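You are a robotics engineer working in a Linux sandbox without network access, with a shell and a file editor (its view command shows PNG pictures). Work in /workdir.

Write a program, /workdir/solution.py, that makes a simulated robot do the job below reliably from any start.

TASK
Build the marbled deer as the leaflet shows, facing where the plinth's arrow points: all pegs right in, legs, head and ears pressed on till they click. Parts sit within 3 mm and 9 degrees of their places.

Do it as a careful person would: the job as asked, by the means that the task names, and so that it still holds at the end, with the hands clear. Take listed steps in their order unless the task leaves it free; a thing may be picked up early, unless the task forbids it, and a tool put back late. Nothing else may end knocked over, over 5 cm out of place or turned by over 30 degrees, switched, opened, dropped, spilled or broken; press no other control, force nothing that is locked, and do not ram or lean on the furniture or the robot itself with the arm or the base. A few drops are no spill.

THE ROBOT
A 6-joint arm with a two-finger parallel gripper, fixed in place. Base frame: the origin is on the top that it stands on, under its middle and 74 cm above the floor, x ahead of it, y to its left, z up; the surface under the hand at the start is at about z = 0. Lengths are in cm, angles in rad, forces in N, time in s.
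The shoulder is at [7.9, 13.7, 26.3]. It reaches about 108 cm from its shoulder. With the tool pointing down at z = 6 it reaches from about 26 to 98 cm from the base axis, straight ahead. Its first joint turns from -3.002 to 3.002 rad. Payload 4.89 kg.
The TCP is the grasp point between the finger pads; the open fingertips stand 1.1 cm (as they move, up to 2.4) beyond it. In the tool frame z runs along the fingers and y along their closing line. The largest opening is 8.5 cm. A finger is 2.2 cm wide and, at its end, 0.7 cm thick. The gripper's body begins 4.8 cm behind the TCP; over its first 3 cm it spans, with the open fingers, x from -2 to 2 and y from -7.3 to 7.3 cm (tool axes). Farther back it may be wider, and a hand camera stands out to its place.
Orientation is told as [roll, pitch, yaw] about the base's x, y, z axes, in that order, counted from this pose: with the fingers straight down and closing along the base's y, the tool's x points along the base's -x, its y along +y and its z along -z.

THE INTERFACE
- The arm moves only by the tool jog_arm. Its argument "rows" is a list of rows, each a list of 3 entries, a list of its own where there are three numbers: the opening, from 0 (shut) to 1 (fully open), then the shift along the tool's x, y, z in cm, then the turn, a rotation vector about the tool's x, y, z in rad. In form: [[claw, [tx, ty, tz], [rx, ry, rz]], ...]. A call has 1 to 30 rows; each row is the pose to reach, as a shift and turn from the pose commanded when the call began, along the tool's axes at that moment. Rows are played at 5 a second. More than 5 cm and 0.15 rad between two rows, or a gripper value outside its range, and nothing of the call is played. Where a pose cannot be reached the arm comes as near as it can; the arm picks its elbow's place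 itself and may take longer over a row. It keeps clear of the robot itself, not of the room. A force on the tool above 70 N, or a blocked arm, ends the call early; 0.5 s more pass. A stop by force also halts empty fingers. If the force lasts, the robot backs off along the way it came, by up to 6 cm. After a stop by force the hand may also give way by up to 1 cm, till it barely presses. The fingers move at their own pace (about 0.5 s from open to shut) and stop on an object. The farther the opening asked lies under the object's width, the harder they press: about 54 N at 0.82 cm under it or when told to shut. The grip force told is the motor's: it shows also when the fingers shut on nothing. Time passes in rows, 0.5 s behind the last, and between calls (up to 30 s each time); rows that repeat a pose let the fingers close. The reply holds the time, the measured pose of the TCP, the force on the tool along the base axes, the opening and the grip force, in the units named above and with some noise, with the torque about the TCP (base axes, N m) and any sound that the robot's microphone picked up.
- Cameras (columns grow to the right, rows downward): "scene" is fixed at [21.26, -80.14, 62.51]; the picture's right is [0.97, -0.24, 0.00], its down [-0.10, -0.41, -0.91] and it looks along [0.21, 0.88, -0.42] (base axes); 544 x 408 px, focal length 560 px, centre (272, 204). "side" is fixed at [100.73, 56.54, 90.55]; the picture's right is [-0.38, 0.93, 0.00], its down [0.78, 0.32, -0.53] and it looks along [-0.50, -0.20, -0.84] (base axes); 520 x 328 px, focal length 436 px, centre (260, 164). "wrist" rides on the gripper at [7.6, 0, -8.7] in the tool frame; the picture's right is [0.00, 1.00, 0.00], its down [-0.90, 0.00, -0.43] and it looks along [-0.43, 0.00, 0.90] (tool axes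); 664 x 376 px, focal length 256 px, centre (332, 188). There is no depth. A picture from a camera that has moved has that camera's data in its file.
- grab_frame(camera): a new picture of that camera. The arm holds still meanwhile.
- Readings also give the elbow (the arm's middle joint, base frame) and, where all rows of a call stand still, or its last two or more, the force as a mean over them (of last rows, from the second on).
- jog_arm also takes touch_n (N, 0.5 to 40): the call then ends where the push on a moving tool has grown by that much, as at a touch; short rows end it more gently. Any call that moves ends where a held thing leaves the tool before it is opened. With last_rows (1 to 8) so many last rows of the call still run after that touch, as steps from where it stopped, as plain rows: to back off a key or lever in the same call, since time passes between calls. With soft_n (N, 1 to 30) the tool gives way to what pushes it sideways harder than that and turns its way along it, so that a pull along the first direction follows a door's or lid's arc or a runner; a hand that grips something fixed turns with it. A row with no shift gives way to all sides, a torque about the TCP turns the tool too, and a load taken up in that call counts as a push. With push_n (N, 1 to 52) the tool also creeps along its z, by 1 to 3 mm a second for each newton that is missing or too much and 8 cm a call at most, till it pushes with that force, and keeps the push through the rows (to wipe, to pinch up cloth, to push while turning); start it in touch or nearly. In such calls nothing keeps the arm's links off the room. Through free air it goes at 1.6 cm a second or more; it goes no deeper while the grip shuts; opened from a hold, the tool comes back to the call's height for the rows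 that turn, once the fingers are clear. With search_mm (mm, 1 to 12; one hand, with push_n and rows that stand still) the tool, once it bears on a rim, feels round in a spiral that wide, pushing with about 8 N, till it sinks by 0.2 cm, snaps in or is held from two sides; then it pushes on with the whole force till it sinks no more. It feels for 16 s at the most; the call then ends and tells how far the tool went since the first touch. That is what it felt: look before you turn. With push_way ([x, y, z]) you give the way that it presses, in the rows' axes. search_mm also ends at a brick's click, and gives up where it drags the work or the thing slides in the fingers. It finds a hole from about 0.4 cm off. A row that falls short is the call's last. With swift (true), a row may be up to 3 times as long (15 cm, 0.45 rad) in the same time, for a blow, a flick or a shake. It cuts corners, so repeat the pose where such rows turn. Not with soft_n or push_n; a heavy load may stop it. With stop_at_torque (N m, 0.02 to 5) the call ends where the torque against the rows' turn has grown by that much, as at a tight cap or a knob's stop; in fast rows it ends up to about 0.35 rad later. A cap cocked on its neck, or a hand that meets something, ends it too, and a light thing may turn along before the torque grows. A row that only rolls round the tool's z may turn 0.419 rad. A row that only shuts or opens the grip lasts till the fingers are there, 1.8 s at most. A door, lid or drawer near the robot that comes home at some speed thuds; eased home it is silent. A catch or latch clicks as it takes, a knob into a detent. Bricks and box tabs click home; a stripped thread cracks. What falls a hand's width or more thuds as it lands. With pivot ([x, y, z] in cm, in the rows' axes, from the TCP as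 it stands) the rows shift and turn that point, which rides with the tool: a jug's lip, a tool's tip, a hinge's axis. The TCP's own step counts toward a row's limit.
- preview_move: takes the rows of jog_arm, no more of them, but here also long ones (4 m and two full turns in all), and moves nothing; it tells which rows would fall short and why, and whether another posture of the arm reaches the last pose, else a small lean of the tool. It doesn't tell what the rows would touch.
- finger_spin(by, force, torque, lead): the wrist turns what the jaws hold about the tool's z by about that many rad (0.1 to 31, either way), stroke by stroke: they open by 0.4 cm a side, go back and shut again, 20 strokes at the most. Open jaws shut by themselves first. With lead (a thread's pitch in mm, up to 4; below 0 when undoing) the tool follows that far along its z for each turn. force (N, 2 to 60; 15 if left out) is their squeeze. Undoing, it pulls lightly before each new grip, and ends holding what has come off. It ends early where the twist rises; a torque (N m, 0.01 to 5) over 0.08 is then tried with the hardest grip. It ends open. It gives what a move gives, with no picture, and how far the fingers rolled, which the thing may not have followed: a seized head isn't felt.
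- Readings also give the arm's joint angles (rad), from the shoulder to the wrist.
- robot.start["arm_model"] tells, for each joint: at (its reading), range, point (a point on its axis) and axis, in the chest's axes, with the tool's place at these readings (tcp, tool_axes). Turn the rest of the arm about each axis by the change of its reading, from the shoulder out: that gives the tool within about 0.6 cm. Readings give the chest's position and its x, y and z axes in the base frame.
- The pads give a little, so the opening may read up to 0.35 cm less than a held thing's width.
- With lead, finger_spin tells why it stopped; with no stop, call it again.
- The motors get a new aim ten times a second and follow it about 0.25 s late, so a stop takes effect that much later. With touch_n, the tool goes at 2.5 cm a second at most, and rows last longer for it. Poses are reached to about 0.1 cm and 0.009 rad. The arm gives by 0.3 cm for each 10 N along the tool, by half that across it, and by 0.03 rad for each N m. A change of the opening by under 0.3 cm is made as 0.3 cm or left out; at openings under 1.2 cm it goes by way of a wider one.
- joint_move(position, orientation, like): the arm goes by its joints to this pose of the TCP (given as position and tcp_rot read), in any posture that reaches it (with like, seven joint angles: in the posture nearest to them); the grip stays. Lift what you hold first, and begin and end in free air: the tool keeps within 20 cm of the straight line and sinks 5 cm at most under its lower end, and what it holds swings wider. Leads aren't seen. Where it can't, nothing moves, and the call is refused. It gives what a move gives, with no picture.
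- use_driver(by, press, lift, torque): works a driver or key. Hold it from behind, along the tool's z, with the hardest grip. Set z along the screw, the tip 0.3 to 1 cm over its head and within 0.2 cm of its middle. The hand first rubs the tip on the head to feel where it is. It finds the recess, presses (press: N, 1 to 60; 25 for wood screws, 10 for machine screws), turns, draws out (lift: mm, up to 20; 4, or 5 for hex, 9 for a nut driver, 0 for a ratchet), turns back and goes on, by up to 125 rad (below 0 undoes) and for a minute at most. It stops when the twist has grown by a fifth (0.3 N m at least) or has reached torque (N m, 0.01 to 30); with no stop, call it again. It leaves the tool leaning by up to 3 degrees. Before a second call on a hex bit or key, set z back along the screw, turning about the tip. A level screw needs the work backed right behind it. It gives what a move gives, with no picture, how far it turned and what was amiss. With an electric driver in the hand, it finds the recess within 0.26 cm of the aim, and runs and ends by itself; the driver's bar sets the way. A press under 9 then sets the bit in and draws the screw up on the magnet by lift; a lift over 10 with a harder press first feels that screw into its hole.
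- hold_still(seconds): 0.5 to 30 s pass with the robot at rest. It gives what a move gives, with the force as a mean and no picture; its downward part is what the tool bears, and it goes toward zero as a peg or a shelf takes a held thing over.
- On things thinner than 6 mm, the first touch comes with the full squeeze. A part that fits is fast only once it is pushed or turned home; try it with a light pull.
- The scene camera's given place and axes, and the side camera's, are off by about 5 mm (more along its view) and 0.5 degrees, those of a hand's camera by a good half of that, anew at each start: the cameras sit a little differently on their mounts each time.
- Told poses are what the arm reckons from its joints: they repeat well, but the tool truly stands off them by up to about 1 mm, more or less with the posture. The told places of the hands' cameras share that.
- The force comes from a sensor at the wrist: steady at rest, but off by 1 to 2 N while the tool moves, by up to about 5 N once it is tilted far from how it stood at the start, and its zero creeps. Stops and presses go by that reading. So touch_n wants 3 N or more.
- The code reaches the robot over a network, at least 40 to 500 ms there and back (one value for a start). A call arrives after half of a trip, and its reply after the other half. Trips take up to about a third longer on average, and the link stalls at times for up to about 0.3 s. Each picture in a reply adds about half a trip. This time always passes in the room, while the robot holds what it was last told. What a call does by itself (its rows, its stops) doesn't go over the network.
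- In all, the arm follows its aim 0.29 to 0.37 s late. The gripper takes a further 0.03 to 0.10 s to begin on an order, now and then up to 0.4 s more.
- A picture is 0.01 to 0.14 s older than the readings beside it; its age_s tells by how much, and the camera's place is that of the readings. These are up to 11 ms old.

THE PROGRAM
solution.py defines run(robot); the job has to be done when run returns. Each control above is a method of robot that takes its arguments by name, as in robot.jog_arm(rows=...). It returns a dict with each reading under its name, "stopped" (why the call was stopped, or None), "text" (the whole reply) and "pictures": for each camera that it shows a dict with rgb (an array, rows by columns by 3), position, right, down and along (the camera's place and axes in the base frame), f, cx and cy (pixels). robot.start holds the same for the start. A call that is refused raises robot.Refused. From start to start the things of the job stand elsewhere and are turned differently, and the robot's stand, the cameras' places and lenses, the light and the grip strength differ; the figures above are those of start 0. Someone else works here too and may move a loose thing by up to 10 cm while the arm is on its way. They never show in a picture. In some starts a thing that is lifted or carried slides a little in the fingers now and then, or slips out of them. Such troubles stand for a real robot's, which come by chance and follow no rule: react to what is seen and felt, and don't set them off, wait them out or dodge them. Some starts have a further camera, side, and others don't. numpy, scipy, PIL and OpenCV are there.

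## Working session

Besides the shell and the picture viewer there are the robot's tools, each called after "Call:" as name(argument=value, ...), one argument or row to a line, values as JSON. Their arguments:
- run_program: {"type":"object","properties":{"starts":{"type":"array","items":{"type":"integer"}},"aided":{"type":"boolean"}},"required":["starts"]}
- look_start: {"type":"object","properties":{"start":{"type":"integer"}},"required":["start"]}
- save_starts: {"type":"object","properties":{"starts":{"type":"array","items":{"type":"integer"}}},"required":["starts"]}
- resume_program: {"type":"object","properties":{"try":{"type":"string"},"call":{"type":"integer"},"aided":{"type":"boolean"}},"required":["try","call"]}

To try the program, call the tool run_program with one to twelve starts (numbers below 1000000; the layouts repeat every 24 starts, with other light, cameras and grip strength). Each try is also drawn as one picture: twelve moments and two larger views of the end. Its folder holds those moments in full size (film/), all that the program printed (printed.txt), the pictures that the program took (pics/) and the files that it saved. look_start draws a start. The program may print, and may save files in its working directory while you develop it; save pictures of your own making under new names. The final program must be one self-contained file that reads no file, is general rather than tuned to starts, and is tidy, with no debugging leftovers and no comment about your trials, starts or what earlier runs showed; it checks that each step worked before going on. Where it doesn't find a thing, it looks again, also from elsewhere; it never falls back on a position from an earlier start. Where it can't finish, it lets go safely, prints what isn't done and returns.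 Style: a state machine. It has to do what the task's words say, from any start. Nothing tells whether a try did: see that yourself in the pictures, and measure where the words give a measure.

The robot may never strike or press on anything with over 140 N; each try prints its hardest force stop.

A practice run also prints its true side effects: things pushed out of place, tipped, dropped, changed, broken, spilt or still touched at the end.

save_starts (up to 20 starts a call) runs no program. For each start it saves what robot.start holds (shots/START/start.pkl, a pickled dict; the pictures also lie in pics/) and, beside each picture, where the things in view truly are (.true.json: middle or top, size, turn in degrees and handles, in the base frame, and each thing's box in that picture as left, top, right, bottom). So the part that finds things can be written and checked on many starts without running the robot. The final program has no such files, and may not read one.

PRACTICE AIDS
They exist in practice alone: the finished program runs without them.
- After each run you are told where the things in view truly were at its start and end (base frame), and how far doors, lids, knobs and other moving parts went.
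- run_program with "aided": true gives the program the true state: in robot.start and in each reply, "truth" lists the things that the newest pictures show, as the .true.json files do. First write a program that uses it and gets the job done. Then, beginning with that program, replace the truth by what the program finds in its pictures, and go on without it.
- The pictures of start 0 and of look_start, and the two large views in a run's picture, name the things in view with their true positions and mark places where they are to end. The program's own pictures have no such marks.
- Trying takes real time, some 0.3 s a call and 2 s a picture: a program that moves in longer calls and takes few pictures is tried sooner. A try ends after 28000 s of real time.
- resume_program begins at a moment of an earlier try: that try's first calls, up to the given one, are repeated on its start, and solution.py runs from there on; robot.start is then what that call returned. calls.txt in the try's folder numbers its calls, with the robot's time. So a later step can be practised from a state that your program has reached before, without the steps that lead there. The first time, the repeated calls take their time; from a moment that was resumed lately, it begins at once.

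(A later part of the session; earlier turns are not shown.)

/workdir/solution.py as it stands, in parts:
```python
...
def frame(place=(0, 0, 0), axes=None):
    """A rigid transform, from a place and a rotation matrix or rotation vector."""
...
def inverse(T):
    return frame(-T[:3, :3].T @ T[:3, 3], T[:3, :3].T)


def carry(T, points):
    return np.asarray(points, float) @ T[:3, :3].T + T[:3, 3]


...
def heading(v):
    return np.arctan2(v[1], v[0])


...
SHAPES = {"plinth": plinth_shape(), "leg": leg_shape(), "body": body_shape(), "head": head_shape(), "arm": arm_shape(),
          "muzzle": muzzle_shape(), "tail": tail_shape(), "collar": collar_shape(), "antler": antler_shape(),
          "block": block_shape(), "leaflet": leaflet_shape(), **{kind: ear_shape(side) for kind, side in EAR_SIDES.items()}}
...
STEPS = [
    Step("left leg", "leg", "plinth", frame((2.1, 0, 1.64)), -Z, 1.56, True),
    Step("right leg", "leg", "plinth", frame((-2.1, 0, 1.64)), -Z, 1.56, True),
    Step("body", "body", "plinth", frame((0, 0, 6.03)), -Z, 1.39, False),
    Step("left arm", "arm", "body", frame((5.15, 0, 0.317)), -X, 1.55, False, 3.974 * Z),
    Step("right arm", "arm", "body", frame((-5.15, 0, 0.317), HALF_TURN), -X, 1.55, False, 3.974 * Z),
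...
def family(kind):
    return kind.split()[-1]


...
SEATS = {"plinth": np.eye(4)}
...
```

Call:
run_program(
  starts=[257,258,259,260,261,262,263,264,265,266,267,268],
)

```text
start 257: the program ran to its end; ended at 2418 s after 1224 calls; force stops 0; side effects: none; picture: runs/041_start257/film.png
truly, at the start (base frame, cm): deer plinth middle [38.1, -46.4, 1.6], turned 46.0 degrees; deer body middle [32.1, -28.6, 4.6], turned -30.0 degrees; bell collar middle [8.3, -36.8, 0.6], turned -120.0 degrees; deer antler middle [57.5, -61.5, 4.3], turned -48.0 degrees; deer arm middle [30.7, -53.8, 2.7], turned -37.0 degrees; deer antler middle [60.5, -64.9, 4.3], turned 132.0 degrees; deer arm middle [75.3, -57.7, 2.7], turned 112.0 degrees; deer muzzle middle [25.0, -37.4, 1.3], turned 14.0 degrees; deer tail middle [33.6, -62.9, 1.0], turned 150.0 degrees; deer leg middle [21.2, -50.9, 1.6], turned -175.0 degrees; deer leg middle [15.8, -43.5, 1.6], turned -144.0 degrees; deer head middle [21.9, -23.0, 3.4], turned 24.0 degrees; deer ear middle [54.6, -49.3, 0.5], turned 26.0 degrees; deer ear middle [65.1, -58.7, 0.5], turned -99.0 degrees; leaflet middle [55.4, -22.0, 13.3], turned -36.0 degrees
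truly, at the end (base frame, cm): deer plinth middle [38.1, -46.4, 1.6], turned 46.0 degrees; deer body middle [38.2, -46.4, 10.6], turned 46.0 degrees; bell collar middle [38.5, -46.7, 13.2], turned 47.0 degrees; deer antler middle [39.5, -44.9, 22.6], turned 46.0 degrees; deer arm middle [41.3, -43.2, 8.9], turned 39.0 degrees; deer antler middle [36.7, -47.8, 22.6], turned -134.0 degrees; deer arm middle [35.0, -49.7, 8.9], turned -133.0 degrees; deer muzzle middle [40.5, -48.7, 16.1], turned 45.0 degrees; deer tail middle [35.7, -44.1, 8.1], turned 49.0 degrees; deer leg middle [39.9, -45.2, 4.5], turned 46.0 degrees; deer leg middle [37.0, -48.2, 4.5], turned 46.0 degrees; deer head middle [38.1, -46.3, 16.9], turned 46.0 degrees; deer ear middle [35.2, -49.4, 21.1], turned 46.0 degrees; deer ear middle [41.1, -43.3, 21.2], turned 46.0 degrees
left ear: the fingers did not close on the left ear as they should
right ear: the part slipped out of the fingers
right ear: the part slipped out of the fingers
right ear: the fingers did not close on the right ear as they should
The deer is built.

start 258: the program ran to its end; ended at 1970 s after 845 calls; force stops 0; side effects: none; picture: runs/041_start258/film.png
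truly, at the start (base frame, cm): deer plinth middle [47.1, 35.2, 1.6], turned -145.0 degrees; deer body middle [33.5, 19.5, 4.6], turned 55.0 degrees; bell collar middle [41.2, -3.7, 0.6], turned -72.0 degrees; deer antler middle [58.9, 54.6, 4.3], turned 45.0 degrees; deer arm middle [76.1, 70.1, 2.7], turned 168.0 degrees; deer antler middle [62.1, 57.8, 4.3], turned -135.0 degrees; deer arm middle [72.2, 23.0, 2.7], turned 158.0 degrees; deer muzzle middle [77.3, 52.1, 1.3], turned 111.0 degrees; deer tail middle [52.4, 58.7, 1.0], turned -118.0 degrees; deer leg middle [49.6, 12.9, 1.6], turned -156.0 degrees; deer leg middle [41.7, 8.9, 1.6], turned 98.0 degrees; deer head middle [26.5, 25.3, 3.4], turned 38.0 degrees; deer ear middle [48.1, 53.2, 0.5], turned 172.0 degrees; deer ear middle [77.0, 61.4, 0.5], turned 144.0 degrees
truly, at the end (base frame, cm): deer plinth middle [54.8, 34.8, 1.6], turned -145.0 degrees; deer body middle [54.8, 34.9, 10.6], turned -146.0 degrees; bell collar middle [54.5, 35.3, 13.2], turned -146.0 degrees; deer antler middle [53.3, 33.8, 22.7], turned -146.0 degrees; deer arm middle [58.5, 37.3, 8.9], turned 34.0 degrees; deer antler middle [56.6, 36.1, 22.6], turned 34.0 degrees; deer arm middle [51.1, 32.4, 8.9], turned -147.0 degrees; deer muzzle middle [53.0, 37.6, 16.2], turned -147.0 degrees; deer tail middle [56.7, 32.2, 8.1], turned -145.0 degrees; deer leg middle [52.8, 34.0, 4.5], turned -147.0 degrees; deer leg middle [56.2, 36.4, 4.5], turned -144.0 degrees; deer head middle [54.9, 34.9, 17.0], turned -146.0 degrees; deer ear middle [58.4, 37.3, 21.1], turned -147.0 degrees; deer ear middle [51.4, 32.6, 21.3], turned -146.0 degrees; parts block middle [62.8, 53.9, 1.2], turned 45.0 degrees
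survey: the plinth and its arrow can't be made out
The deer is built.

start 259: the program ran to its end; ended at 1898 s after 818 calls; force stops 0; side effects: none; picture: runs/041_start259/film.png
truly, at the start (base frame, cm): deer plinth middle [60.4, -2.8, 1.6], turned 77.0 degrees; deer body middle [45.2, -1.9, 4.6], turned 12.0 degrees; bell collar middle [35.9, -24.4, 0.6], turned 125.0 degrees; deer antler middle [81.9, -0.9, 4.3], turned -2.0 degrees; deer arm middle [79.5, 10.3, 2.7], turned 74.0 degrees; deer antler middle [86.5, -1.1, 4.3], turned 178.0 degrees; deer arm middle [95.2, 6.8, 2.7], turned 122.0 degrees; deer muzzle middle [53.7, -25.8, 1.3], turned -112.0 degrees; deer tail middle [75.1, -14.5, 1.0], turned -98.0 degrees; deer leg middle [58.0, -18.3, 1.6], turned -16.0 degrees; deer leg middle [46.0, -11.0, 1.6], turned -155.0 degrees; deer head middle [33.7, -2.6, 3.4], turned -150.0 degrees; deer ear middle [70.5, 9.1, 0.5], turned -90.0 degrees; deer ear middle [83.2, 2.0, 0.5], turned -135.0 degrees; leaflet middle [54.1, 23.3, 13.3], turned 0.0 degrees
truly, at the end (base frame, cm): deer plinth middle [60.4, -2.8, 1.6], turned 77.0 degrees; deer body middle [60.5, -2.9, 10.6], turned 77.0 degrees; bell collar middle [60.9, -3.0, 13.2], turned 77.0 degrees; deer antler middle [60.9, -0.9, 22.6], turned 77.0 degrees; deer arm middle [61.4, 1.5, 8.9], turned 78.0 degrees; deer antler middle [60.0, -4.9, 22.6], turned -103.0 degrees; deer arm middle [59.4, -7.2, 8.9], turned -103.0 degrees; deer muzzle middle [63.6, -3.7, 16.1], turned 74.0 degrees; deer tail middle [57.2, -2.1, 8.1], turned 77.0 degrees; deer leg middle [61.4, -0.9, 4.5], turned 76.0 degrees; deer leg middle [60.4, -5.0, 4.5], turned 77.0 degrees;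 deer head middle [60.4, -2.9, 16.9], turned 77.0 degrees; deer ear middle [59.4, -7.0, 21.1], turned 75.0 degrees; deer ear middle [61.4, 1.2, 21.2], turned 77.0 degrees; leaflet middle [54.1, 23.3, 13.3], turned 0.0 degrees
left ear: the part slipped out of the fingers
The deer is built.

start 260: the program ran to its end; ended at 2179 s after 993 calls; force stops 0; side effects: none; picture: runs/041_start260/film.png
truly, at the start (base frame, cm): deer plinth middle [18.6, 60.7, 1.6], turned -178.0 degrees; deer body middle [23.6, 28.8, 4.6], turned 85.0 degrees; bell collar middle [32.9, 55.6, 0.6], turned 82.0 degrees; deer antler middle [20.6, 84.0, 4.3], turned 75.0 degrees; deer arm middle [8.2, 75.7, 2.7], turned -30.0 degrees; deer antler middle [21.8, 88.3, 4.3], turned -105.0 degrees; deer arm middle [33.1, 68.3, 2.7], turned 146.0 degrees; deer muzzle middle [11.9, 90.2, 1.3], turned -101.0 degrees; deer tail middle [2.6, 91.6, 1.0], turned 66.0 degrees; deer leg middle [41.0, 59.1, 1.6], turned -4.0 degrees; deer leg middle [43.6, 44.8, 1.6], turned 149.0 degrees; deer head middle [13.8, 39.6, 3.4], turned 56.0 degrees; deer ear middle [18.6, 76.3, 3.0], turned 75.0 degrees; deer ear middle [20.0, 97.2, 0.5], turned 110.0 degrees
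truly, at the end (base frame, cm): deer plinth middle [18.6, 60.7, 1.6], turned -178.0 degrees; deer body middle [18.6, 60.8, 10.6], turned -178.0 degrees; bell collar middle [18.5, 61.3, 13.2], turned -178.0 degrees; deer antler middle [16.7, 60.7, 22.7], turned -177.0 degrees; deer arm middle [23.1, 61.0, 8.9], turned 2.0 degrees; deer antler middle [20.7, 60.9, 22.6], turned 3.0 degrees; deer arm middle [14.1, 60.7, 8.9], turned -177.0 degrees; deer muzzle middle [18.4, 64.1, 16.2], turned -177.0 degrees; deer tail middle [18.7, 57.5, 8.1], turned -177.0 degrees; deer leg middle [16.5, 61.2, 4.5], turned 180.0 degrees; deer leg middle [20.7, 61.3, 4.5], turned -179.0 degrees; deer head middle [18.6, 60.8, 17.0], turned -177.0 degrees; deer ear middle [22.9, 61.0, 21.1], turned -176.0 degrees; deer ear middle [14.4, 60.6, 21.2], turned -178.0 degrees
left ear: the fingers did not close on the left ear as they should
The deer is built.

start 261: the program ran to its end; ended at 1922 s after 777 calls; force stops 0; side effects: none; picture: runs/041_start261/film.png
truly, at the start (base frame, cm): deer plinth middle [13.4, 61.7, 1.6], turned -95.0 degrees; deer body middle [10.5, 46.8, 4.6], turned -2.0 degrees; bell collar middle [27.1, 35.4, 0.6], turned 29.0 degrees; deer antler middle [15.7, 82.8, 4.3], turned 88.0 degrees; deer arm middle [19.7, 82.0, 3.1], turned 171.0 degrees; deer antler middle [15.9, 87.3, 4.3], turned -92.0 degrees; deer arm middle [8.4, 81.9, 2.7], turned 9.0 degrees; deer muzzle middle [34.6, 68.7, 1.3], turned 173.0 degrees; deer tail middle [35.1, 84.8, 1.0], turned 170.0 degrees; deer leg middle [26.0, 52.9, 1.6], turned 152.0 degrees; deer leg middle [40.6, 46.7, 1.6], turned -55.0 degrees; deer head middle [13.3, 31.2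, 3.4], turned 154.0 degrees; deer ear middle [15.4, 74.9, 3.0], turned 88.0 degrees; deer ear middle [9.2, 76.0, 0.5], turned -70.0 degrees
truly, at the end (base frame, cm): deer plinth middle [13.4, 61.7, 1.6], turned -95.0 degrees; deer body middle [13.3, 61.7, 10.6], turned -96.0 degrees; bell collar middle [12.8, 61.8, 13.2], turned -96.0 degrees; deer antler middle [13.1, 59.8, 22.7], turned -97.0 degrees; deer arm middle [13.8, 66.2, 8.9], turned 85.0 degrees; deer antler middle [13.6, 63.8, 22.6], turned 83.0 degrees; deer arm middle [12.9, 57.3, 8.9], turned -95.0 degrees; deer muzzle middle [10.1, 62.2, 16.1], turned -99.0 degrees; deer tail middle [16.6, 61.5, 8.1], turned -93.0 degrees; deer leg middle [12.7, 59.7, 4.5], turned -96.0 degrees; deer leg middle [13.1, 63.9, 4.5], turned -96.0 degrees; deer head middle [13.4, 61.7, 16.9], turned -97.0 degrees; deer ear middle [13.9, 66.0, 21.1], turned -97.0 degrees; deer ear middle [12.9, 57.6, 21.2], turned -97.0 degrees; parts block middle [19.0, 84.9, 1.2], turned 88.0 degrees; leaflet middle [-5.4, 60.0, 13.3], turned 90.0 degrees
muzzle: the muzzle can't be made out where it was
The deer is built.

start 262: the program ran to its end; ended at 1902 s after 744 calls; force stops 0; side effects: none; picture: runs/041_start262/film.png
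truly, at the start (base frame, cm): deer plinth middle [52.7, -12.0, 1.6], turned -47.0 degrees; deer body middle [29.1, -10.0, 4.6], turned 136.0 degrees; bell collar middle [37.8, -18.3, 0.6], turned 6.0 degrees; deer antler middle [73.2, -20.1, 4.3], turned -45.0 degrees; deer arm middle [58.9, -21.0, 2.7], turned 146.0 degrees; deer antler middle [76.4, -23.3, 4.3], turned 135.0 degrees; deer arm middle [83.2, -46.0, 2.7], turned 167.0 degrees; deer muzzle middle [57.1, -34.5, 1.3], turned 152.0 degrees; deer tail middle [54.5, -29.0, 1.0], turned 123.0 degrees; deer leg middle [48.8, 6.3, 1.6], turned 173.0 degrees; deer leg middle [41.3, -4.4, 1.6], turned -119.0 degrees; deer head middle [39.0, 18.7, 3.4], turned 160.0 degrees; deer ear middle [65.9, -11.1, 0.5], turned 4.0 degrees; deer ear middle [90.4, -25.9, 0.5], turned -165.0 degrees; leaflet middle [74.3, 3.2, 13.3], turned -45.0 degrees; parts block middle [72.5, -24.0, 1.2], turned -45.0 degrees
truly, at the end (base frame, cm): deer plinth middle [52.7, -12.0, 1.6], turned -48.0 degrees; deer body middle [52.7, -12.0, 10.6], turned -48.0 degrees; bell collar middle [52.4, -12.3, 13.2], turned -47.0 degrees; deer antler middle [54.1, -13.3, 22.7], turned -47.0 degrees; deer arm middle [55.6, -15.3, 8.9], turned -53.0 degrees; deer antler middle [51.3, -10.4, 22.6], turned 133.0 degrees; deer arm middle [49.6, -8.7, 8.9], turned 135.0 degrees; deer muzzle middle [50.3, -14.2, 16.2], turned -48.0 degrees; deer tail middle [55.2, -9.7, 8.1], turned -47.0 degrees; deer leg middle [51.0, -10.8, 4.5], turned -47.0 degrees; deer leg middle [53.8, -13.9, 4.5], turned -48.0 degrees; deer head middle [52.7, -11.9, 16.9], turned -47.0 degrees; deer ear middle [49.8, -8.8, 21.1], turned -47.0 degrees; deer ear middle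 [55.6, -15.0, 21.2], turned -49.0 degrees; leaflet middle [74.3, 3.2, 13.3], turned -45.0 degrees
The deer is built.

start 263: the program ran to its end; ended at 2507 s after 1066 calls; force stops 0; side effects: none; picture: runs/041_start263/film.png
truly, at the start (base frame, cm): deer plinth middle [14.8, 59.3, 1.6], turned 94.0 degrees; deer body middle [7.0, 44.4, 4.6], turned 158.0 degrees; bell collar middle [39.9, 41.8, 0.6], turned -11.0 degrees; deer antler middle [13.5, 84.5, 4.3], turned 76.0 degrees; deer arm middle [18.1, 47.1, 2.7], turned -72.0 degrees; deer antler middle [14.6, 88.9, 4.3], turned -104.0 degrees; deer arm middle [30.6, 89.1, 1.0], turned 84.0 degrees; deer muzzle middle [34.5, 75.3, 1.3], turned -119.0 degrees; deer tail middle [-8.4, 94.2, 1.0], turned 151.0 degrees; deer leg middle [29.6, 63.3, 1.6], turned -91.0 degrees; deer leg middle [25.6, 41.9, 1.6], turned -35.0 degrees; deer head middle [16.5, 25.5, 3.4], turned -81.0 degrees; deer ear middle [3.4, 56.9, 0.5], turned -160.0 degrees; deer ear middle [5.2, 89.8, 0.5], turned -40.0 degrees; leaflet middle [-12.9, 50.2, 13.3], turned 88.0 degrees; parts block middle [17.2, 86.0, 1.2], turned 76.0 degrees
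truly, at the end (base frame, cm): deer plinth middle [14.8, 59.3, 1.6], turned 94.0 degrees; deer body middle [14.9, 59.4, 10.6], turned 94.0 degrees; bell collar middle [15.3, 59.4, 13.2], turned 94.0 degrees; deer antler middle [14.8, 61.3, 22.6], turned 94.0 degrees; deer arm middle [14.6, 63.8, 8.9], turned 94.0 degrees; deer antler middle [15.0, 57.4, 22.6], turned -86.0 degrees; deer arm middle [15.1, 54.9, 8.9], turned -87.0 degrees; deer muzzle middle [18.1, 59.6, 16.1], turned 95.0 degrees; deer tail middle [11.6, 59.1, 8.1], turned 95.0 degrees; deer leg middle [15.2, 61.5, 4.5], turned 94.0 degrees; deer leg middle [15.5, 57.3, 4.5], turned 93.0 degrees; deer head middle [14.8, 59.4, 16.9], turned 94.0 degrees; deer ear middle [15.2, 55.1, 21.1], turned 94.0 degrees; deer ear middle [14.6, 63.6, 21.1], turned 95.0 degrees; leaflet middle [-12.9, 50.2, 13.3], turned 88.0 degrees
left arm: the part slipped out of the fingers
head: the head is no longer where it was
right ear: the fingers did not close on the right ear as they should
right ear: the part slipped out of the fingers
The deer is built.

start 264: the program ran to its end; ended at 1630 s after 797 calls; force stops 0; side effects: none; picture: runs/041_start264/film.png
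truly, at the start (base frame, cm): deer plinth middle [49.2, 27.9, 1.6], turned 41.0 degrees; deer body middle [34.5, 24.5, 4.6], turned 49.0 degrees; bell collar middle [15.6, 25.5, 0.6], turned -113.0 degrees; deer antler middle [65.0, 50.0, 4.3], turned 29.0 degrees; deer arm middle [61.7, 62.4, 2.7], turned 164.0 degrees; deer antler middle [69.0, 52.2, 4.3], turned -151.0 degrees; deer arm middle [64.5, 70.8, 2.7], turned 123.0 degrees; deer muzzle middle [60.5, 22.3, 1.3], turned -64.0 degrees; deer tail middle [34.0, 39.6, 1.0], turned 163.0 degrees; deer leg middle [41.9, 16.8, 1.6], turned -49.0 degrees; deer leg middle [33.0, 3.1, 1.6], turned -33.0 degrees; deer head middle [26.3, 16.5, 3.4], turned -89.0 degrees; deer ear middle [58.6, 42.4, 1.0], turned 153.0 degrees; deer ear middle [52.3, 72.7, 0.5], turned 86.0 degrees; leaflet middle [28.0, 55.5, 13.3], turned 47.0 degrees
truly, at the end (base frame, cm): deer plinth middle [49.2, 27.9, 1.6], turned 41.0 degrees; deer body middle [49.3, 27.8, 10.6], turned 42.0 degrees; bell collar middle [49.6, 27.5, 13.2], turned 42.0 degrees; deer antler middle [50.8, 29.2, 22.6], turned 41.0 degrees; deer arm middle [52.6, 30.9, 8.9], turned 41.0 degrees; deer antler middle [47.8, 26.6, 22.6], turned -139.0 degrees; deer arm middle [45.9, 24.9, 8.9], turned -137.0 degrees; deer muzzle middle [51.5, 25.4, 16.1], turned 40.0 degrees; deer tail middle [47.1, 30.3, 8.1], turned 41.0 degrees; deer leg middle [51.1, 28.9, 4.5], turned 40.0 degrees; deer leg middle [48.0, 26.1, 4.5], turned 41.0 degrees; deer head middle [49.3, 27.9, 16.9], turned 41.0 degrees; deer ear middle [46.1, 25.1, 21.1], turned 41.0 degrees; deer ear middle [52.5, 30.7, 21.1], turned 41.0 degrees; leaflet middle [28.0, 55.5, 13.3], turned 47.0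 degrees
right ear: the fingers did not close on the right ear as they should
The deer is built.

start 265: the program ran to its end; ended at 1473 s after 749 calls; force stops 0; side effects: none; picture: runs/041_start265/film.png
truly, at the start (base frame, cm): deer plinth middle [22.4, 62.4, 1.6], turned 90.0 degrees; deer body middle [19.4, 49.3, 4.6], turned 74.0 degrees; bell collar middle [28.0, 28.4, 0.6], turned -9.0 degrees; deer antler middle [15.9, 82.3, 4.3], turned 91.0 degrees; deer arm middle [41.5, 74.5, 2.7], turned -78.0 degrees; deer antler middle [15.8, 86.8, 4.3], turned -89.0 degrees; deer arm middle [33.0, 85.3, 2.7], turned -46.0 degrees; deer muzzle middle [40.7, 65.5, 1.3], turned -9.0 degrees; deer tail middle [8.7, 51.1, 1.0], turned -121.0 degrees; deer leg middle [34.6, 54.7, 1.6], turned -30.0 degrees; deer leg middle [34.2, 44.4, 1.6], turned -94.0 degrees; deer head middle [16.7, 29.3, 3.4], turned -168.0 degrees; deer ear middle [11.8, 67.3, 0.5], turned -86.0 degrees; deer ear middle [-4.8, 95.1, 0.5], turned 20.0 degrees; leaflet middle [-8.6, 60.5, 13.3], turned 82.0 degrees; parts block middle [19.1, 84.6, 1.2], turned 91.0 degrees
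truly, at the end (base frame, cm): deer plinth middle [22.4, 62.4, 1.6], turned 90.0 degrees; deer body middle [22.5, 62.5, 10.6], turned 90.0 degrees; bell collar middle [22.9, 62.4, 13.2], turned 90.0 degrees; deer antler middle [22.5, 64.5, 22.6], turned 89.0 degrees; deer arm middle [22.3, 67.0, 8.9], turned 90.0 degrees; deer antler middle [22.4, 60.4, 22.6], turned -91.0 degrees; deer arm middle [22.5, 58.0, 8.9], turned -88.0 degrees; deer muzzle middle [25.9, 62.3, 16.1], turned 86.0 degrees; deer tail middle [19.2, 62.5, 8.1], turned 88.0 degrees; deer leg middle [22.9, 64.5, 4.5], turned 90.0 degrees; deer leg middle [22.9, 60.3, 4.5], turned 90.0 degrees; deer head middle [22.4, 62.5, 16.9], turned 89.0 degrees; deer ear middle [22.4, 58.2, 21.1], turned 89.0 degrees; deer ear middle [22.5, 66.7, 21.2], turned 88.0 degrees; leaflet middle [-8.6, 60.5, 13.3], turned 82.0 degrees
The deer is built.

start 266: the program ran to its end; ended at 2150 s after 937 calls; force stops 0; side effects: none; picture: runs/041_start266/film.png
truly, at the start (base frame, cm): deer plinth middle [5.6, 55.0, 1.6], turned 90.0 degrees; deer body middle [27.0, 44.8, 4.6], turned -55.0 degrees; bell collar middle [0.6, 40.5, 0.6], turned -52.0 degrees; deer antler middle [0.4, 79.2, 4.3], turned 61.0 degrees; deer arm middle [1.2, 96.6, 2.7], turned -21.0 degrees; deer antler middle [2.6, 83.1, 4.3], turned -119.0 degrees; deer arm middle [21.6, 67.5, 2.7], turned 83.0 degrees; deer muzzle middle [17.5, 57.6, 1.3], turned 128.0 degrees; deer tail middle [-15.9, 80.5, 1.0], turned -42.0 degrees; deer leg middle [18.4, 50.3, 2.9], turned 90.0 degrees; deer leg middle [11.2, 39.3, 1.6], turned 125.0 degrees; deer head middle [5.3, 27.8, 3.4], turned -145.0 degrees; deer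 ear middle [3.8, 77.6, 0.9], turned -171.0 degrees; deer ear middle [3.0, 90.3, 0.6], turned -75.0 degrees; leaflet middle [-22.3, 46.1, 13.3], turned 93.0 degrees
truly, at the end (base frame, cm): deer plinth middle [5.6, 55.0, 1.6], turned 90.0 degrees; deer body middle [5.7, 55.0, 10.6], turned 90.0 degrees; bell collar middle [6.1, 55.0, 13.2], turned 90.0 degrees; deer antler middle [5.6, 57.0, 22.6], turned 90.0 degrees; deer arm middle [5.6, 50.5, 8.9], turned -88.0 degrees; deer antler middle [5.6, 53.0, 22.6], turned -90.0 degrees; deer arm middle [5.5, 59.4, 8.9], turned 90.0 degrees; deer muzzle middle [8.9, 55.0, 16.1], turned 90.0 degrees; deer tail middle [2.4, 55.0, 8.1], turned 87.0 degrees; deer leg middle [6.1, 57.1, 4.5], turned 90.0 degrees; deer leg middle [6.1, 52.9, 4.5], turned 90.0 degrees; deer head middle [5.6, 55.0, 16.9], turned 90.0 degrees; deer ear middle [5.5, 50.8, 21.2], turned 88.0 degrees; deer ear middle [5.6, 59.2, 21.1], turned 90.0 degrees; leaflet middle [-22.3, 46.1, 13.3], turned 93.0 degrees
right leg: the deer is not as it should be
left ear: the fingers did not close on the left ear as they should
The deer is built.

start 267: the program ran to its end; ended at 1890 s after 908 calls; force stops 0; side effects: none; picture: runs/041_start267/film.png
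truly, at the start (base frame, cm): deer plinth middle [17.8, 54.7, 1.6], turned 73.0 degrees; deer body middle [19.9, 30.5, 4.6], turned -86.0 degrees; bell collar middle [7.5, 42.3, 0.6], turned 92.0 degrees; deer antler middle [8.9, 78.9, 4.3], turned 84.0 degrees; deer arm middle [4.9, 63.5, 2.7], turned -69.0 degrees; deer antler middle [9.3, 83.4, 4.3], turned -96.0 degrees; deer arm middle [26.4, 76.7, 2.7], turned -119.0 degrees; deer muzzle middle [-8.7, 79.4, 1.3], turned -81.0 degrees; deer tail middle [39.2, 61.9, 1.0], turned 59.0 degrees; deer leg middle [31.8, 53.9, 1.6], turned -127.0 degrees; deer leg middle [39.4, 44.1, 1.6], turned -25.0 degrees; deer head middle [7.2, 31.2, 3.4], turned 115.0 degrees; deer ear middle [-0.6, 88.0, 0.5], turned 132.0 degrees
truly, at the end (base frame, cm): deer plinth middle [11.1, 56.3, 1.6], turned 76.0 degrees; deer body middle [11.2, 56.2, 10.6], turned 76.0 degrees; bell collar middle [11.6, 56.1, 13.2], turned 76.0 degrees; deer antler middle [11.6, 58.2, 22.6], turned 76.0 degrees; deer arm middle [12.1, 60.6, 8.9], turned 77.0 degrees; deer antler middle [10.6, 54.3, 22.6], turned -105.0 degrees; deer arm middle [10.1, 51.9, 8.9], turned -104.0 degrees; deer muzzle middle [14.3, 55.5, 16.1], turned 76.0 degrees; deer tail middle [8.0, 57.1, 8.1], turned 76.0 degrees; deer leg middle [12.1, 58.2, 4.5], turned 76.0 degrees; deer leg middle [11.1, 54.1, 4.5], turned 72.0 degrees; deer head middle [11.1, 56.3, 16.9], turned 76.0 degrees; deer ear middle [10.0, 52.2, 21.1], turned 75.0 degrees; deer ear middle [12.2, 60.4, 21.2], turned 75.0 degrees; leaflet middle [-14.1, 51.7, 13.3], turned 92.0 degrees
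survey: the plinth and its arrow can't be made out
left arm: the arm is no longer where it was
The deer is built.

start 268: the program ran to its end; ended at 2040 s after 1029 calls; force stops 0; side effects: none; picture: runs/041_start268/film.png
truly, at the start (base frame, cm): deer plinth middle [17.6, 55.7, 1.6], turned 114.0 degrees; deer body middle [21.0, 20.6, 4.6], turned -28.0 degrees; bell collar middle [33.9, 44.7, 0.6], turned 147.0 degrees; deer antler middle [13.2, 79.1, 4.3], turned 81.0 degrees; deer arm middle [-12.5, 89.8, 2.7], turned -1.0 degrees; deer antler middle [14.0, 83.6, 4.3], turned -99.0 degrees; deer arm middle [35.9, 62.4, 2.7], turned -39.0 degrees; deer muzzle middle [35.5, 55.7, 1.3], turned 94.0 degrees; deer tail middle [-3.3, 80.4, 1.0], turned -147.0 degrees; deer leg middle [12.9, 39.9, 1.6], turned 90.0 degrees; deer leg middle [20.7, 30.1, 1.6], turned -136.0 degrees; deer head middle [4.4, 40.8, 3.4], turned -94.0 degrees; deer ear middle [2.9, 59.5, 0.5], turned 3.0 degrees; deer ear middle [11.9, 90.3, 0.5], turned -42.0 degrees
truly, at the end (base frame, cm): deer plinth middle [17.6, 55.7, 1.6], turned 114.0 degrees; deer body middle [17.7, 55.8, 10.6], turned 114.0 degrees; bell collar middle [18.1, 55.9, 13.2], turned 114.0 degrees; deer antler middle [16.8, 57.6, 22.6], turned 114.0 degrees; deer arm middle [19.5, 51.7, 8.9], turned -67.0 degrees; deer antler middle [18.4, 53.9, 22.6], turned -66.0 degrees; deer arm middle [15.9, 59.9, 8.9], turned 113.0 degrees; deer muzzle middle [20.7, 57.1, 16.1], turned 113.0 degrees; deer tail middle [14.7, 54.4, 8.1], turned 116.0 degrees; deer leg middle [17.2, 57.8, 4.5], turned 112.0 degrees; deer leg middle [18.9, 54.0, 4.5], turned 113.0 degrees; deer head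 middle [17.6, 55.8, 16.9], turned 114.0 degrees; deer ear middle [19.3, 51.9, 21.1], turned 114.0 degrees; deer ear middle [16.0, 59.7, 21.1], turned 110.0 degrees; leaflet middle [-12.6, 47.8, 13.3], turned 83.0 degrees
body: the part slipped out of the fingers
right ear: the part slipped out of the fingers
The deer is built.
```

```bash
cd /workdir; cat > dev/ends041.py <<'E'
import numpy as np
# plinth, body, collar, antler, arm, antler, arm, muzzle, tail, leg, leg, head, ear, ear : x y z turn
D={257:"38.1 -46.4 1.6 46;38.2 -46.4 10.6 46;38.5 -46.7 13.2 47;39.5 -44.9 22.6 46;41.3 -43.2 8.9 39;36.7 -47.8 22.6 -134;35.0 -49.7 8.9 -133;40.5 -48.7 16.1 45;35.7 -44.1 8.1 49;39.9 -45.2 4.5 46;37.0 -48.2 4.5 46;38.1 -46.3 16.9 46;35.2 -49.4 21.1 46;41.1 -43.3 21.2 46",
258:"54.8 34.8 1.6 -145;54.8 34.9 10.6 -146;54.5 35.3 13.2 -146;53.3 33.8 22.7 -146;58.5 37.3 8.9 34;56.6 36.1 22.6 34;51.1 32.4 8.9 -147;53.0 37.6 16.2 -147;56.7 32.2 8.1 -145;52.8 34.0 4.5 -147;56.2 36.4 4.5 -144;54.9 34.9 17.0 -146;58.4 37.3 21.1 -147;51.4 32.6 21.3 -146",
259:"60.4 -2.8 1.6 77;60.5 -2.9 10.6 77;60.9 -3.0 13.2 77;60.9 -0.9 22.6 77;61.4 1.5 8.9 78;60.0 -4.9 22.6 -103;59.4 -7.2 8.9 -103;63.6 -3.7 16.1 74;57.2 -2.1 8.1 77;61.4 -0.9 4.5 76;60.4 -5.0 4.5 77;60.4 -2.9 16.9 77;59.4 -7.0 21.1 75;61.4 1.2 21.2 77",
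260:"18.6 60.7 1.6 -178;18.6 60.8 10.6 -178;18.5 61.3 13.2 -178;16.7 60.7 22.7 -177;23.1 61.0 8.9 2;20.7 60.9 22.6 3;14.1 60.7 8.9 -177;18.4 64.1 16.2 -177;18.7 57.5 8.1 -177;16.5 61.2 4.5 180;20.7 61.3 4.5 -179;18.6 60.8 17.0 -177;22.9 61.0 21.1 -176;14.4 60.6 21.2 -178",
261:"13.4 61.7 1.6 -95;13.3 61.7 10.6 -96;12.8 61.8 13.2 -96;13.1 59.8 22.7 -97;13.8 66.2 8.9 85;13.6 63.8 22.6 83;12.9 57.3 8.9 -95;10.1 62.2 16.1 -99;16.6 61.5 8.1 -93;12.7 59.7 4.5 -96;13.1 63.9 4.5 -96;13.4 61.7 16.9 -97;13.9 66.0 21.1 -97;12.9 57.6 21.2 -97",
262:"52.7 -12.0 1.6 -48;52.7 -12.0 10.6 -48;52.4 -12.3 13.2 -47;54.1 -13.3 22.7 -47;55.6 -15.3 8.9 -53;51.3 -10.4 22.6 133;49.6 -8.7 8.9 135;50.3 -14.2 16.2 -48;55.2 -9.7 8.1 -47;51.0 -10.8 4.5 -47;53.8 -13.9 4.5 -48;52.7 -11.9 16.9 -47;49.8 -8.8 21.1 -47;55.6 -15.0 21.2 -49",
263:"14.8 59.3 1.6 94;14.9 59.4 10.6 94;15.3 59.4 13.2 94;14.8 61.3 22.6 94;14.6 63.8 8.9 94;15.0 57.4 22.6 -86;15.1 54.9 8.9 -87;18.1 59.6 16.1 95;11.6 59.1 8.1 95;15.2 61.5 4.5 94;15.5 57.3 4.5 93;14.8 59.4 16.9 94;15.2 55.1 21.1 94;14.6 63.6 21.1 95",
264:"49.2 27.9 1.6 41;49.3 27.8 10.6 42;49.6 27.5 13.2 42;50.8 29.2 22.6 41;52.6 30.9 8.9 41;47.8 26.6 22.6 -139;45.9 24.9 8.9 -137;51.5 25.4 16.1 40;47.1 30.3 8.1 41;51.1 28.9 4.5 40;48.0 26.1 4.5 41;49.3 27.9 16.9 41;46.1 25.1 21.1 41;52.5 30.7 21.1 41",
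265:"22.4 62.4 1.6 90;22.5 62.5 10.6 90;22.9 62.4 13.2 90;22.5 64.5 22.6 89;22.3 67.0 8.9 90;22.4 60.4 22.6 -91;22.5 58.0 8.9 -88;25.9 62.3 16.1 86;19.2 62.5 8.1 88;22.9 64.5 4.5 90;22.9 60.3 4.5 90;22.4 62.5 16.9 89;22.4 58.2 21.1 89;22.5 66.7 21.2 88",
266:"5.6 55.0 1.6 90;5.7 55.0 10.6 90;6.1 55.0 13.2 90;5.6 57.0 22.6 90;5.6 50.5 8.9 -88;5.6 53.0 22.6 -90;5.5 59.4 8.9 90;8.9 55.0 16.1 90;2.4 55.0 8.1 87;6.1 57.1 4.5 90;6.1 52.9 4.5 90;5.6 55.0 16.9 90;5.5 50.8 21.2 88;5.6 59.2 21.1 90",
267:"11.1 56.3 1.6 76;11.2 56.2 10.6 76;11.6 56.1 13.2 76;11.6 58.2 22.6 76;12.1 60.6 8.9 77;10.6 54.3 22.6 -105;10.1 51.9 8.9 -104;14.3 55.5 16.1 76;8.0 57.1 8.1 76;12.1 58.2 4.5 76;11.1 54.1 4.5 72;11.1 56.3 16.9 76;10.0 52.2 21.1 75;12.2 60.4 21.2 75",
268:"17.6 55.7 1.6 114;17.7 55.8 10.6 114;18.1 55.9 13.2 114;16.8 57.6 22.6 114;19.5 51.7 8.9 -67;18.4 53.9 22.6 -66;15.9 59.9 8.9 113;20.7 57.1 16.1 113;14.7 54.4 8.1 116;17.2 57.8 4.5 112;18.9 54.0 4.5 113;17.6 55.8 16.9 114;19.3 51.9 21.1 114;16.0 59.7 21.1 110"}
exec(open('/workdir/dev/lib.py').read())
K='plinth body collar antler arm antler arm muzzle tail leg leg head ear ear'.split()
def nominal(s):
    P=SHAPES[s.kind].points; return carry(SEATS[s.name],(P.min(0)+P.max(0))/2)
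N={s.name:nominal(s) for s in STEPS}
for st,txt in D.items():
    A=np.array([r.split() for r in txt.split(';')],float); T=frame((A[0,0],A[0,1],0),Z*np.radians(A[0,3])); out=[]
    for k,a in zip(K[1:],A[1:]):
        p=carry(inverse(T),a[:3]); s=min((s for s in STEPS if family(s.kind)==k),key=lambda s:np.linalg.norm(N[s.name]-p))
        yaw=(a[3]-A[0,3]-np.degrees(heading(SEATS[s.name][:3,0]))+180)%360-180
        out.append((s.name,np.linalg.norm(N[s.name]-p),yaw))
    assert len({o[0] for o in out})==13
    w=max(out,key=lambda o:o[1]); y=max(out,key=lambda o:abs(o[2])); print(st,f'worst shift {w[1]*10:.1f} mm ({w[0]}), worst turn {y[2]:.0f} deg ({y[0]})')
E
OMP_NUM_THREADS=1 python3 dev/ends041.py; cmp solution.py dev/solution_041.py && echo same
```

```text
257 worst shift 2.4 mm (right antler), worst turn -7 deg (left arm)
258 worst shift 3.3 mm (left antler), worst turn -2 deg (left arm)
259 worst shift 2.5 mm (left antler), worst turn -3 deg (muzzle)
260 worst shift 2.5 mm (left antler), worst turn -2 deg (left leg)
261 worst shift 2.6 mm (left antler), worst turn -4 deg (muzzle)
262 worst shift 2.9 mm (left antler), worst turn -5 deg (left arm)
263 worst shift 2.9 mm (right antler), worst turn -1 deg (right arm)
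264 worst shift 2.9 mm (right antler), worst turn 2 deg (right arm)
265 worst shift 2.5 mm (left arm), worst turn -4 deg (muzzle)
266 worst shift 2.3 mm (left antler), worst turn -3 deg (tail)
267 worst shift 2.5 mm (left antler), worst turn -4 deg (right leg)
268 worst shift 2.4 mm (right antler), worst turn -4 deg (left ear)
same
```

View /workdir/runs/041_start257/film.png

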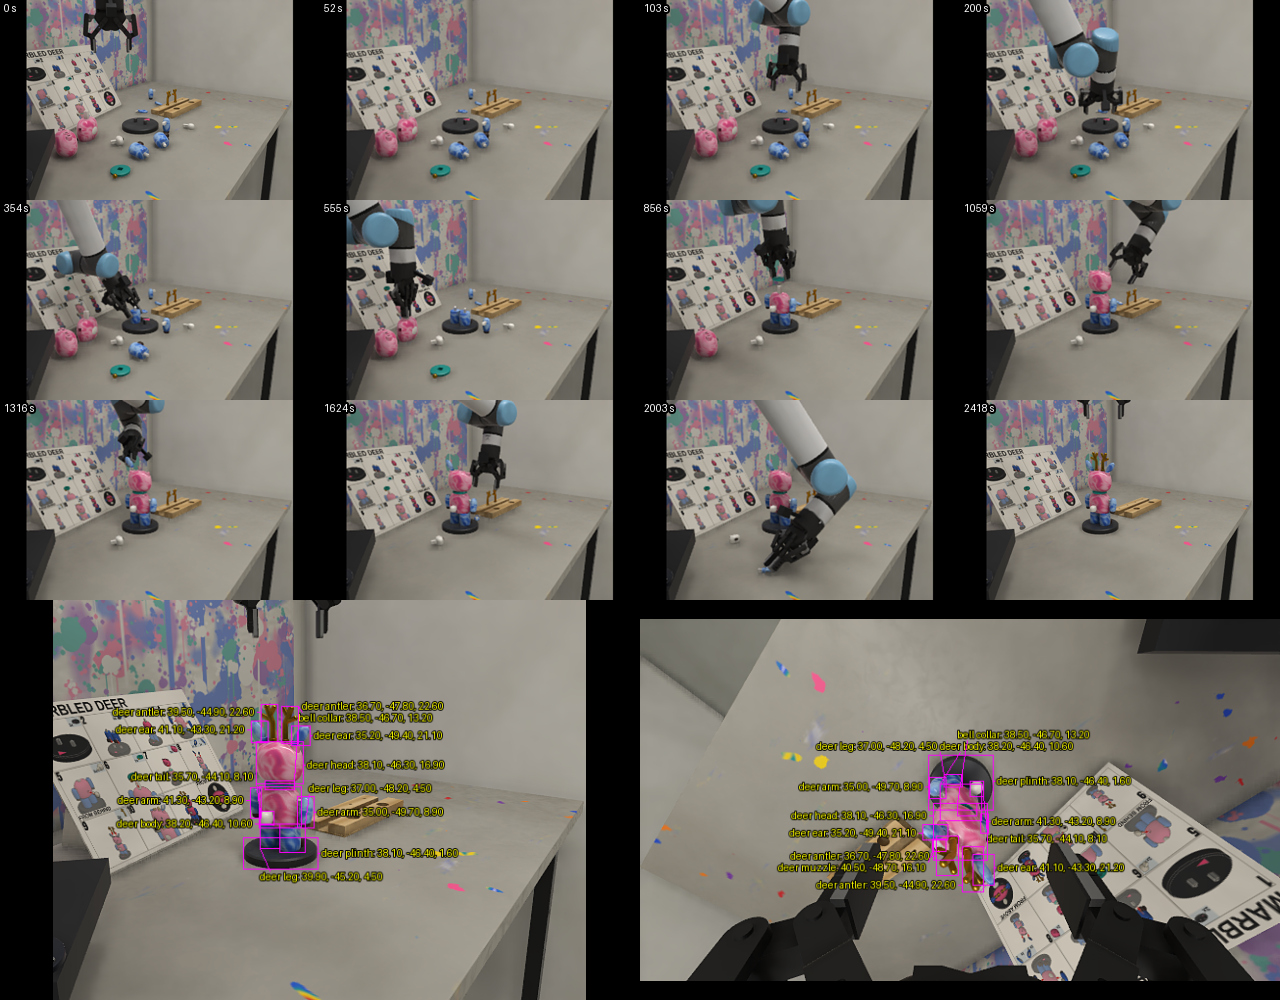

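```bash
cd /workdir && cmp solution.py dev/solution_041.py && echo same && cat dev/ends041.py && ls runs | grep ^041
```

```text
same
import numpy as np
# plinth, body, collar, antler, arm, antler, arm, muzzle, tail, leg, leg, head, ear, ear : x y z turn
D={257:"38.1 -46.4 1.6 46;38.2 -46.4 10.6 46;38.5 -46.7 13.2 47;39.5 -44.9 22.6 46;41.3 -43.2 8.9 39;36.7 -47.8 22.6 -134;35.0 -49.7 8.9 -133;40.5 -48.7 16.1 45;35.7 -44.1 8.1 49;39.9 -45.2 4.5 46;37.0 -48.2 4.5 46;38.1 -46.3 16.9 46;35.2 -49.4 21.1 46;41.1 -43.3 21.2 46",
258:"54.8 34.8 1.6 -145;54.8 34.9 10.6 -146;54.5 35.3 13.2 -146;53.3 33.8 22.7 -146;58.5 37.3 8.9 34;56.6 36.1 22.6 34;51.1 32.4 8.9 -147;53.0 37.6 16.2 -147;56.7 32.2 8.1 -145;52.8 34.0 4.5 -147;56.2 36.4 4.5 -144;54.9 34.9 17.0 -146;58.4 37.3 21.1 -147;51.4 32.6 21.3 -146",
259:"60.4 -2.8 1.6 77;60.5 -2.9 10.6 77;60.9 -3.0 13.2 77;60.9 -0.9 22.6 77;61.4 1.5 8.9 78;60.0 -4.9 22.6 -103;59.4 -7.2 8.9 -103;63.6 -3.7 16.1 74;57.2 -2.1 8.1 77;61.4 -0.9 4.5 76;60.4 -5.0 4.5 77;60.4 -2.9 16.9 77;59.4 -7.0 21.1 75;61.4 1.2 21.2 77",
260:"18.6 60.7 1.6 -178;18.6 60.8 10.6 -178;18.5 61.3 13.2 -178;16.7 60.7 22.7 -177;23.1 61.0 8.9 2;20.7 60.9 22.6 3;14.1 60.7 8.9 -177;18.4 64.1 16.2 -177;18.7 57.5 8.1 -177;16.5 61.2 4.5 180;20.7 61.3 4.5 -179;18.6 60.8 17.0 -177;22.9 61.0 21.1 -176;14.4 60.6 21.2 -178",
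261:"13.4 61.7 1.6 -95;13.3 61.7 10.6 -96;12.8 61.8 13.2 -96;13.1 59.8 22.7 -97;13.8 66.2 8.9 85;13.6 63.8 22.6 83;12.9 57.3 8.9 -95;10.1 62.2 16.1 -99;16.6 61.5 8.1 -93;12.7 59.7 4.5 -96;13.1 63.9 4.5 -96;13.4 61.7 16.9 -97;13.9 66.0 21.1 -97;12.9 57.6 21.2 -97",
262:"52.7 -12.0 1.6 -48;52.7 -12.0 10.6 -48;52.4 -12.3 13.2 -47;54.1 -13.3 22.7 -47;55.6 -15.3 8.9 -53;51.3 -10.4 22.6 133;49.6 -8.7 8.9 135;50.3 -14.2 16.2 -48;55.2 -9.7 8.1 -47;51.0 -10.8 4.5 -47;53.8 -13.9 4.5 -48;52.7 -11.9 16.9 -47;49.8 -8.8 21.1 -47;55.6 -15.0 21.2 -49",
263:"14.8 59.3 1.6 94;14.9 59.4 10.6 94;15.3 59.4 13.2 94;14.8 61.3 22.6 94;14.6 63.8 8.9 94;15.0 57.4 22.6 -86;15.1 54.9 8.9 -87;18.1 59.6 16.1 95;11.6 59.1 8.1 95;15.2 61.5 4.5 94;15.5 57.3 4.5 93;14.8 59.4 16.9 94;15.2 55.1 21.1 94;14.6 63.6 21.1 95",
264:"49.2 27.9 1.6 41;49.3 27.8 10.6 42;49.6 27.5 13.2 42;50.8 29.2 22.6 41;52.6 30.9 8.9 41;47.8 26.6 22.6 -139;45.9 24.9 8.9 -137;51.5 25.4 16.1 40;47.1 30.3 8.1 41;51.1 28.9 4.5 40;48.0 26.1 4.5 41;49.3 27.9 16.9 41;46.1 25.1 21.1 41;52.5 30.7 21.1 41",
265:"22.4 62.4 1.6 90;22.5 62.5 10.6 90;22.9 62.4 13.2 90;22.5 64.5 22.6 89;22.3 67.0 8.9 90;22.4 60.4 22.6 -91;22.5 58.0 8.9 -88;25.9 62.3 16.1 86;19.2 62.5 8.1 88;22.9 64.5 4.5 90;22.9 60.3 4.5 90;22.4 62.5 16.9 89;22.4 58.2 21.1 89;22.5 66.7 21.2 88",
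266:"5.6 55.0 1.6 90;5.7 55.0 10.6 90;6.1 55.0 13.2 90;5.6 57.0 22.6 90;5.6 50.5 8.9 -88;5.6 53.0 22.6 -90;5.5 59.4 8.9 90;8.9 55.0 16.1 90;2.4 55.0 8.1 87;6.1 57.1 4.5 90;6.1 52.9 4.5 90;5.6 55.0 16.9 90;5.5 50.8 21.2 88;5.6 59.2 21.1 90",
267:"11.1 56.3 1.6 76;11.2 56.2 10.6 76;11.6 56.1 13.2 76;11.6 58.2 22.6 76;12.1 60.6 8.9 77;10.6 54.3 22.6 -105;10.1 51.9 8.9 -104;14.3 55.5 16.1 76;8.0 57.1 8.1 76;12.1 58.2 4.5 76;11.1 54.1 4.5 72;11.1 56.3 16.9 76;10.0 52.2 21.1 75;12.2 60.4 21.2 75",
268:"17.6 55.7 1.6 114;17.7 55.8 10.6 114;18.1 55.9 13.2 114;16.8 57.6 22.6 114;19.5 51.7 8.9 -67;18.4 53.9 22.6 -66;15.9 59.9 8.9 113;20.7 57.1 16.1 113;14.7 54.4 8.1 116;17.2 57.8 4.5 112;18.9 54.0 4.5 113;17.6 55.8 16.9 114;19.3 51.9 21.1 114;16.0 59.7 21.1 110"}
exec(open('/workdir/dev/lib.py').read())
K='plinth body collar antler arm antler arm muzzle tail leg leg head ear ear'.split()
def nominal(s):
    P=SHAPES[s.kind].points; return carry(SEATS[s.name],(P.min(0)+P.max(0))/2)
N={s.name:nominal(s) for s in STEPS}
for st,txt in D.items():
    A=np.array([r.split() for r in txt.split(';')],float); T=frame((A[0,0],A[0,1],0),Z*np.radians(A[0,3])); out=[]
    for k,a in zip(K[1:],A[1:]):
        p=carry(inverse(T),a[:3]); s=min((s for s in STEPS if family(s.kind)==k),key=lambda s:np.linalg.norm(N[s.name]-p))
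        yaw=(a[3]-A[0,3]-np.degrees(heading(SEATS[s.name][:3,0]))+180)%360-180
        out.append((s.name,np.linalg.norm(N[s.name]-p),yaw))
    assert len({o[0] for o in out})==13
    w=max(out,key=lambda o:o[1]); y=max(out,key=lambda o:abs(o[2])); print(st,f'worst shift {w[1]*10:.1f} mm ({w[0]}), worst turn {y[2]:.0f} deg ({y[0]})')
041_start257
041_start258
041_start259
041_start260
041_start261
041_start262
041_start263
041_start264
041_start265
041_start266
041_start267
041_start268
```

```bash
cd /workdir && python3 dev/ends041.py; ls runs/041_start258
```

```text
257 worst shift 2.4 mm (right antler), worst turn -7 deg (left arm)
258 worst shift 3.3 mm (left antler), worst turn -2 deg (left arm)
259 worst shift 2.5 mm (left antler), worst turn -3 deg (muzzle)
260 worst shift 2.5 mm (left antler), worst turn -2 deg (left leg)
261 worst shift 2.6 mm (left antler), worst turn -4 deg (muzzle)
262 worst shift 2.9 mm (left antler), worst turn -5 deg (left arm)
263 worst shift 2.9 mm (right antler), worst turn -1 deg (right arm)
264 worst shift 2.9 mm (right antler), worst turn 2 deg (right arm)
265 worst shift 2.5 mm (left arm), worst turn -4 deg (muzzle)
266 worst shift 2.3 mm (left antler), worst turn -3 deg (tail)
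267 worst shift 2.5 mm (left antler), worst turn -4 deg (right leg)
268 worst shift 2.4 mm (right antler), worst turn -4 deg (left ear)
calls.txt
film
film.png
pics
printed.txt
solution.py
```

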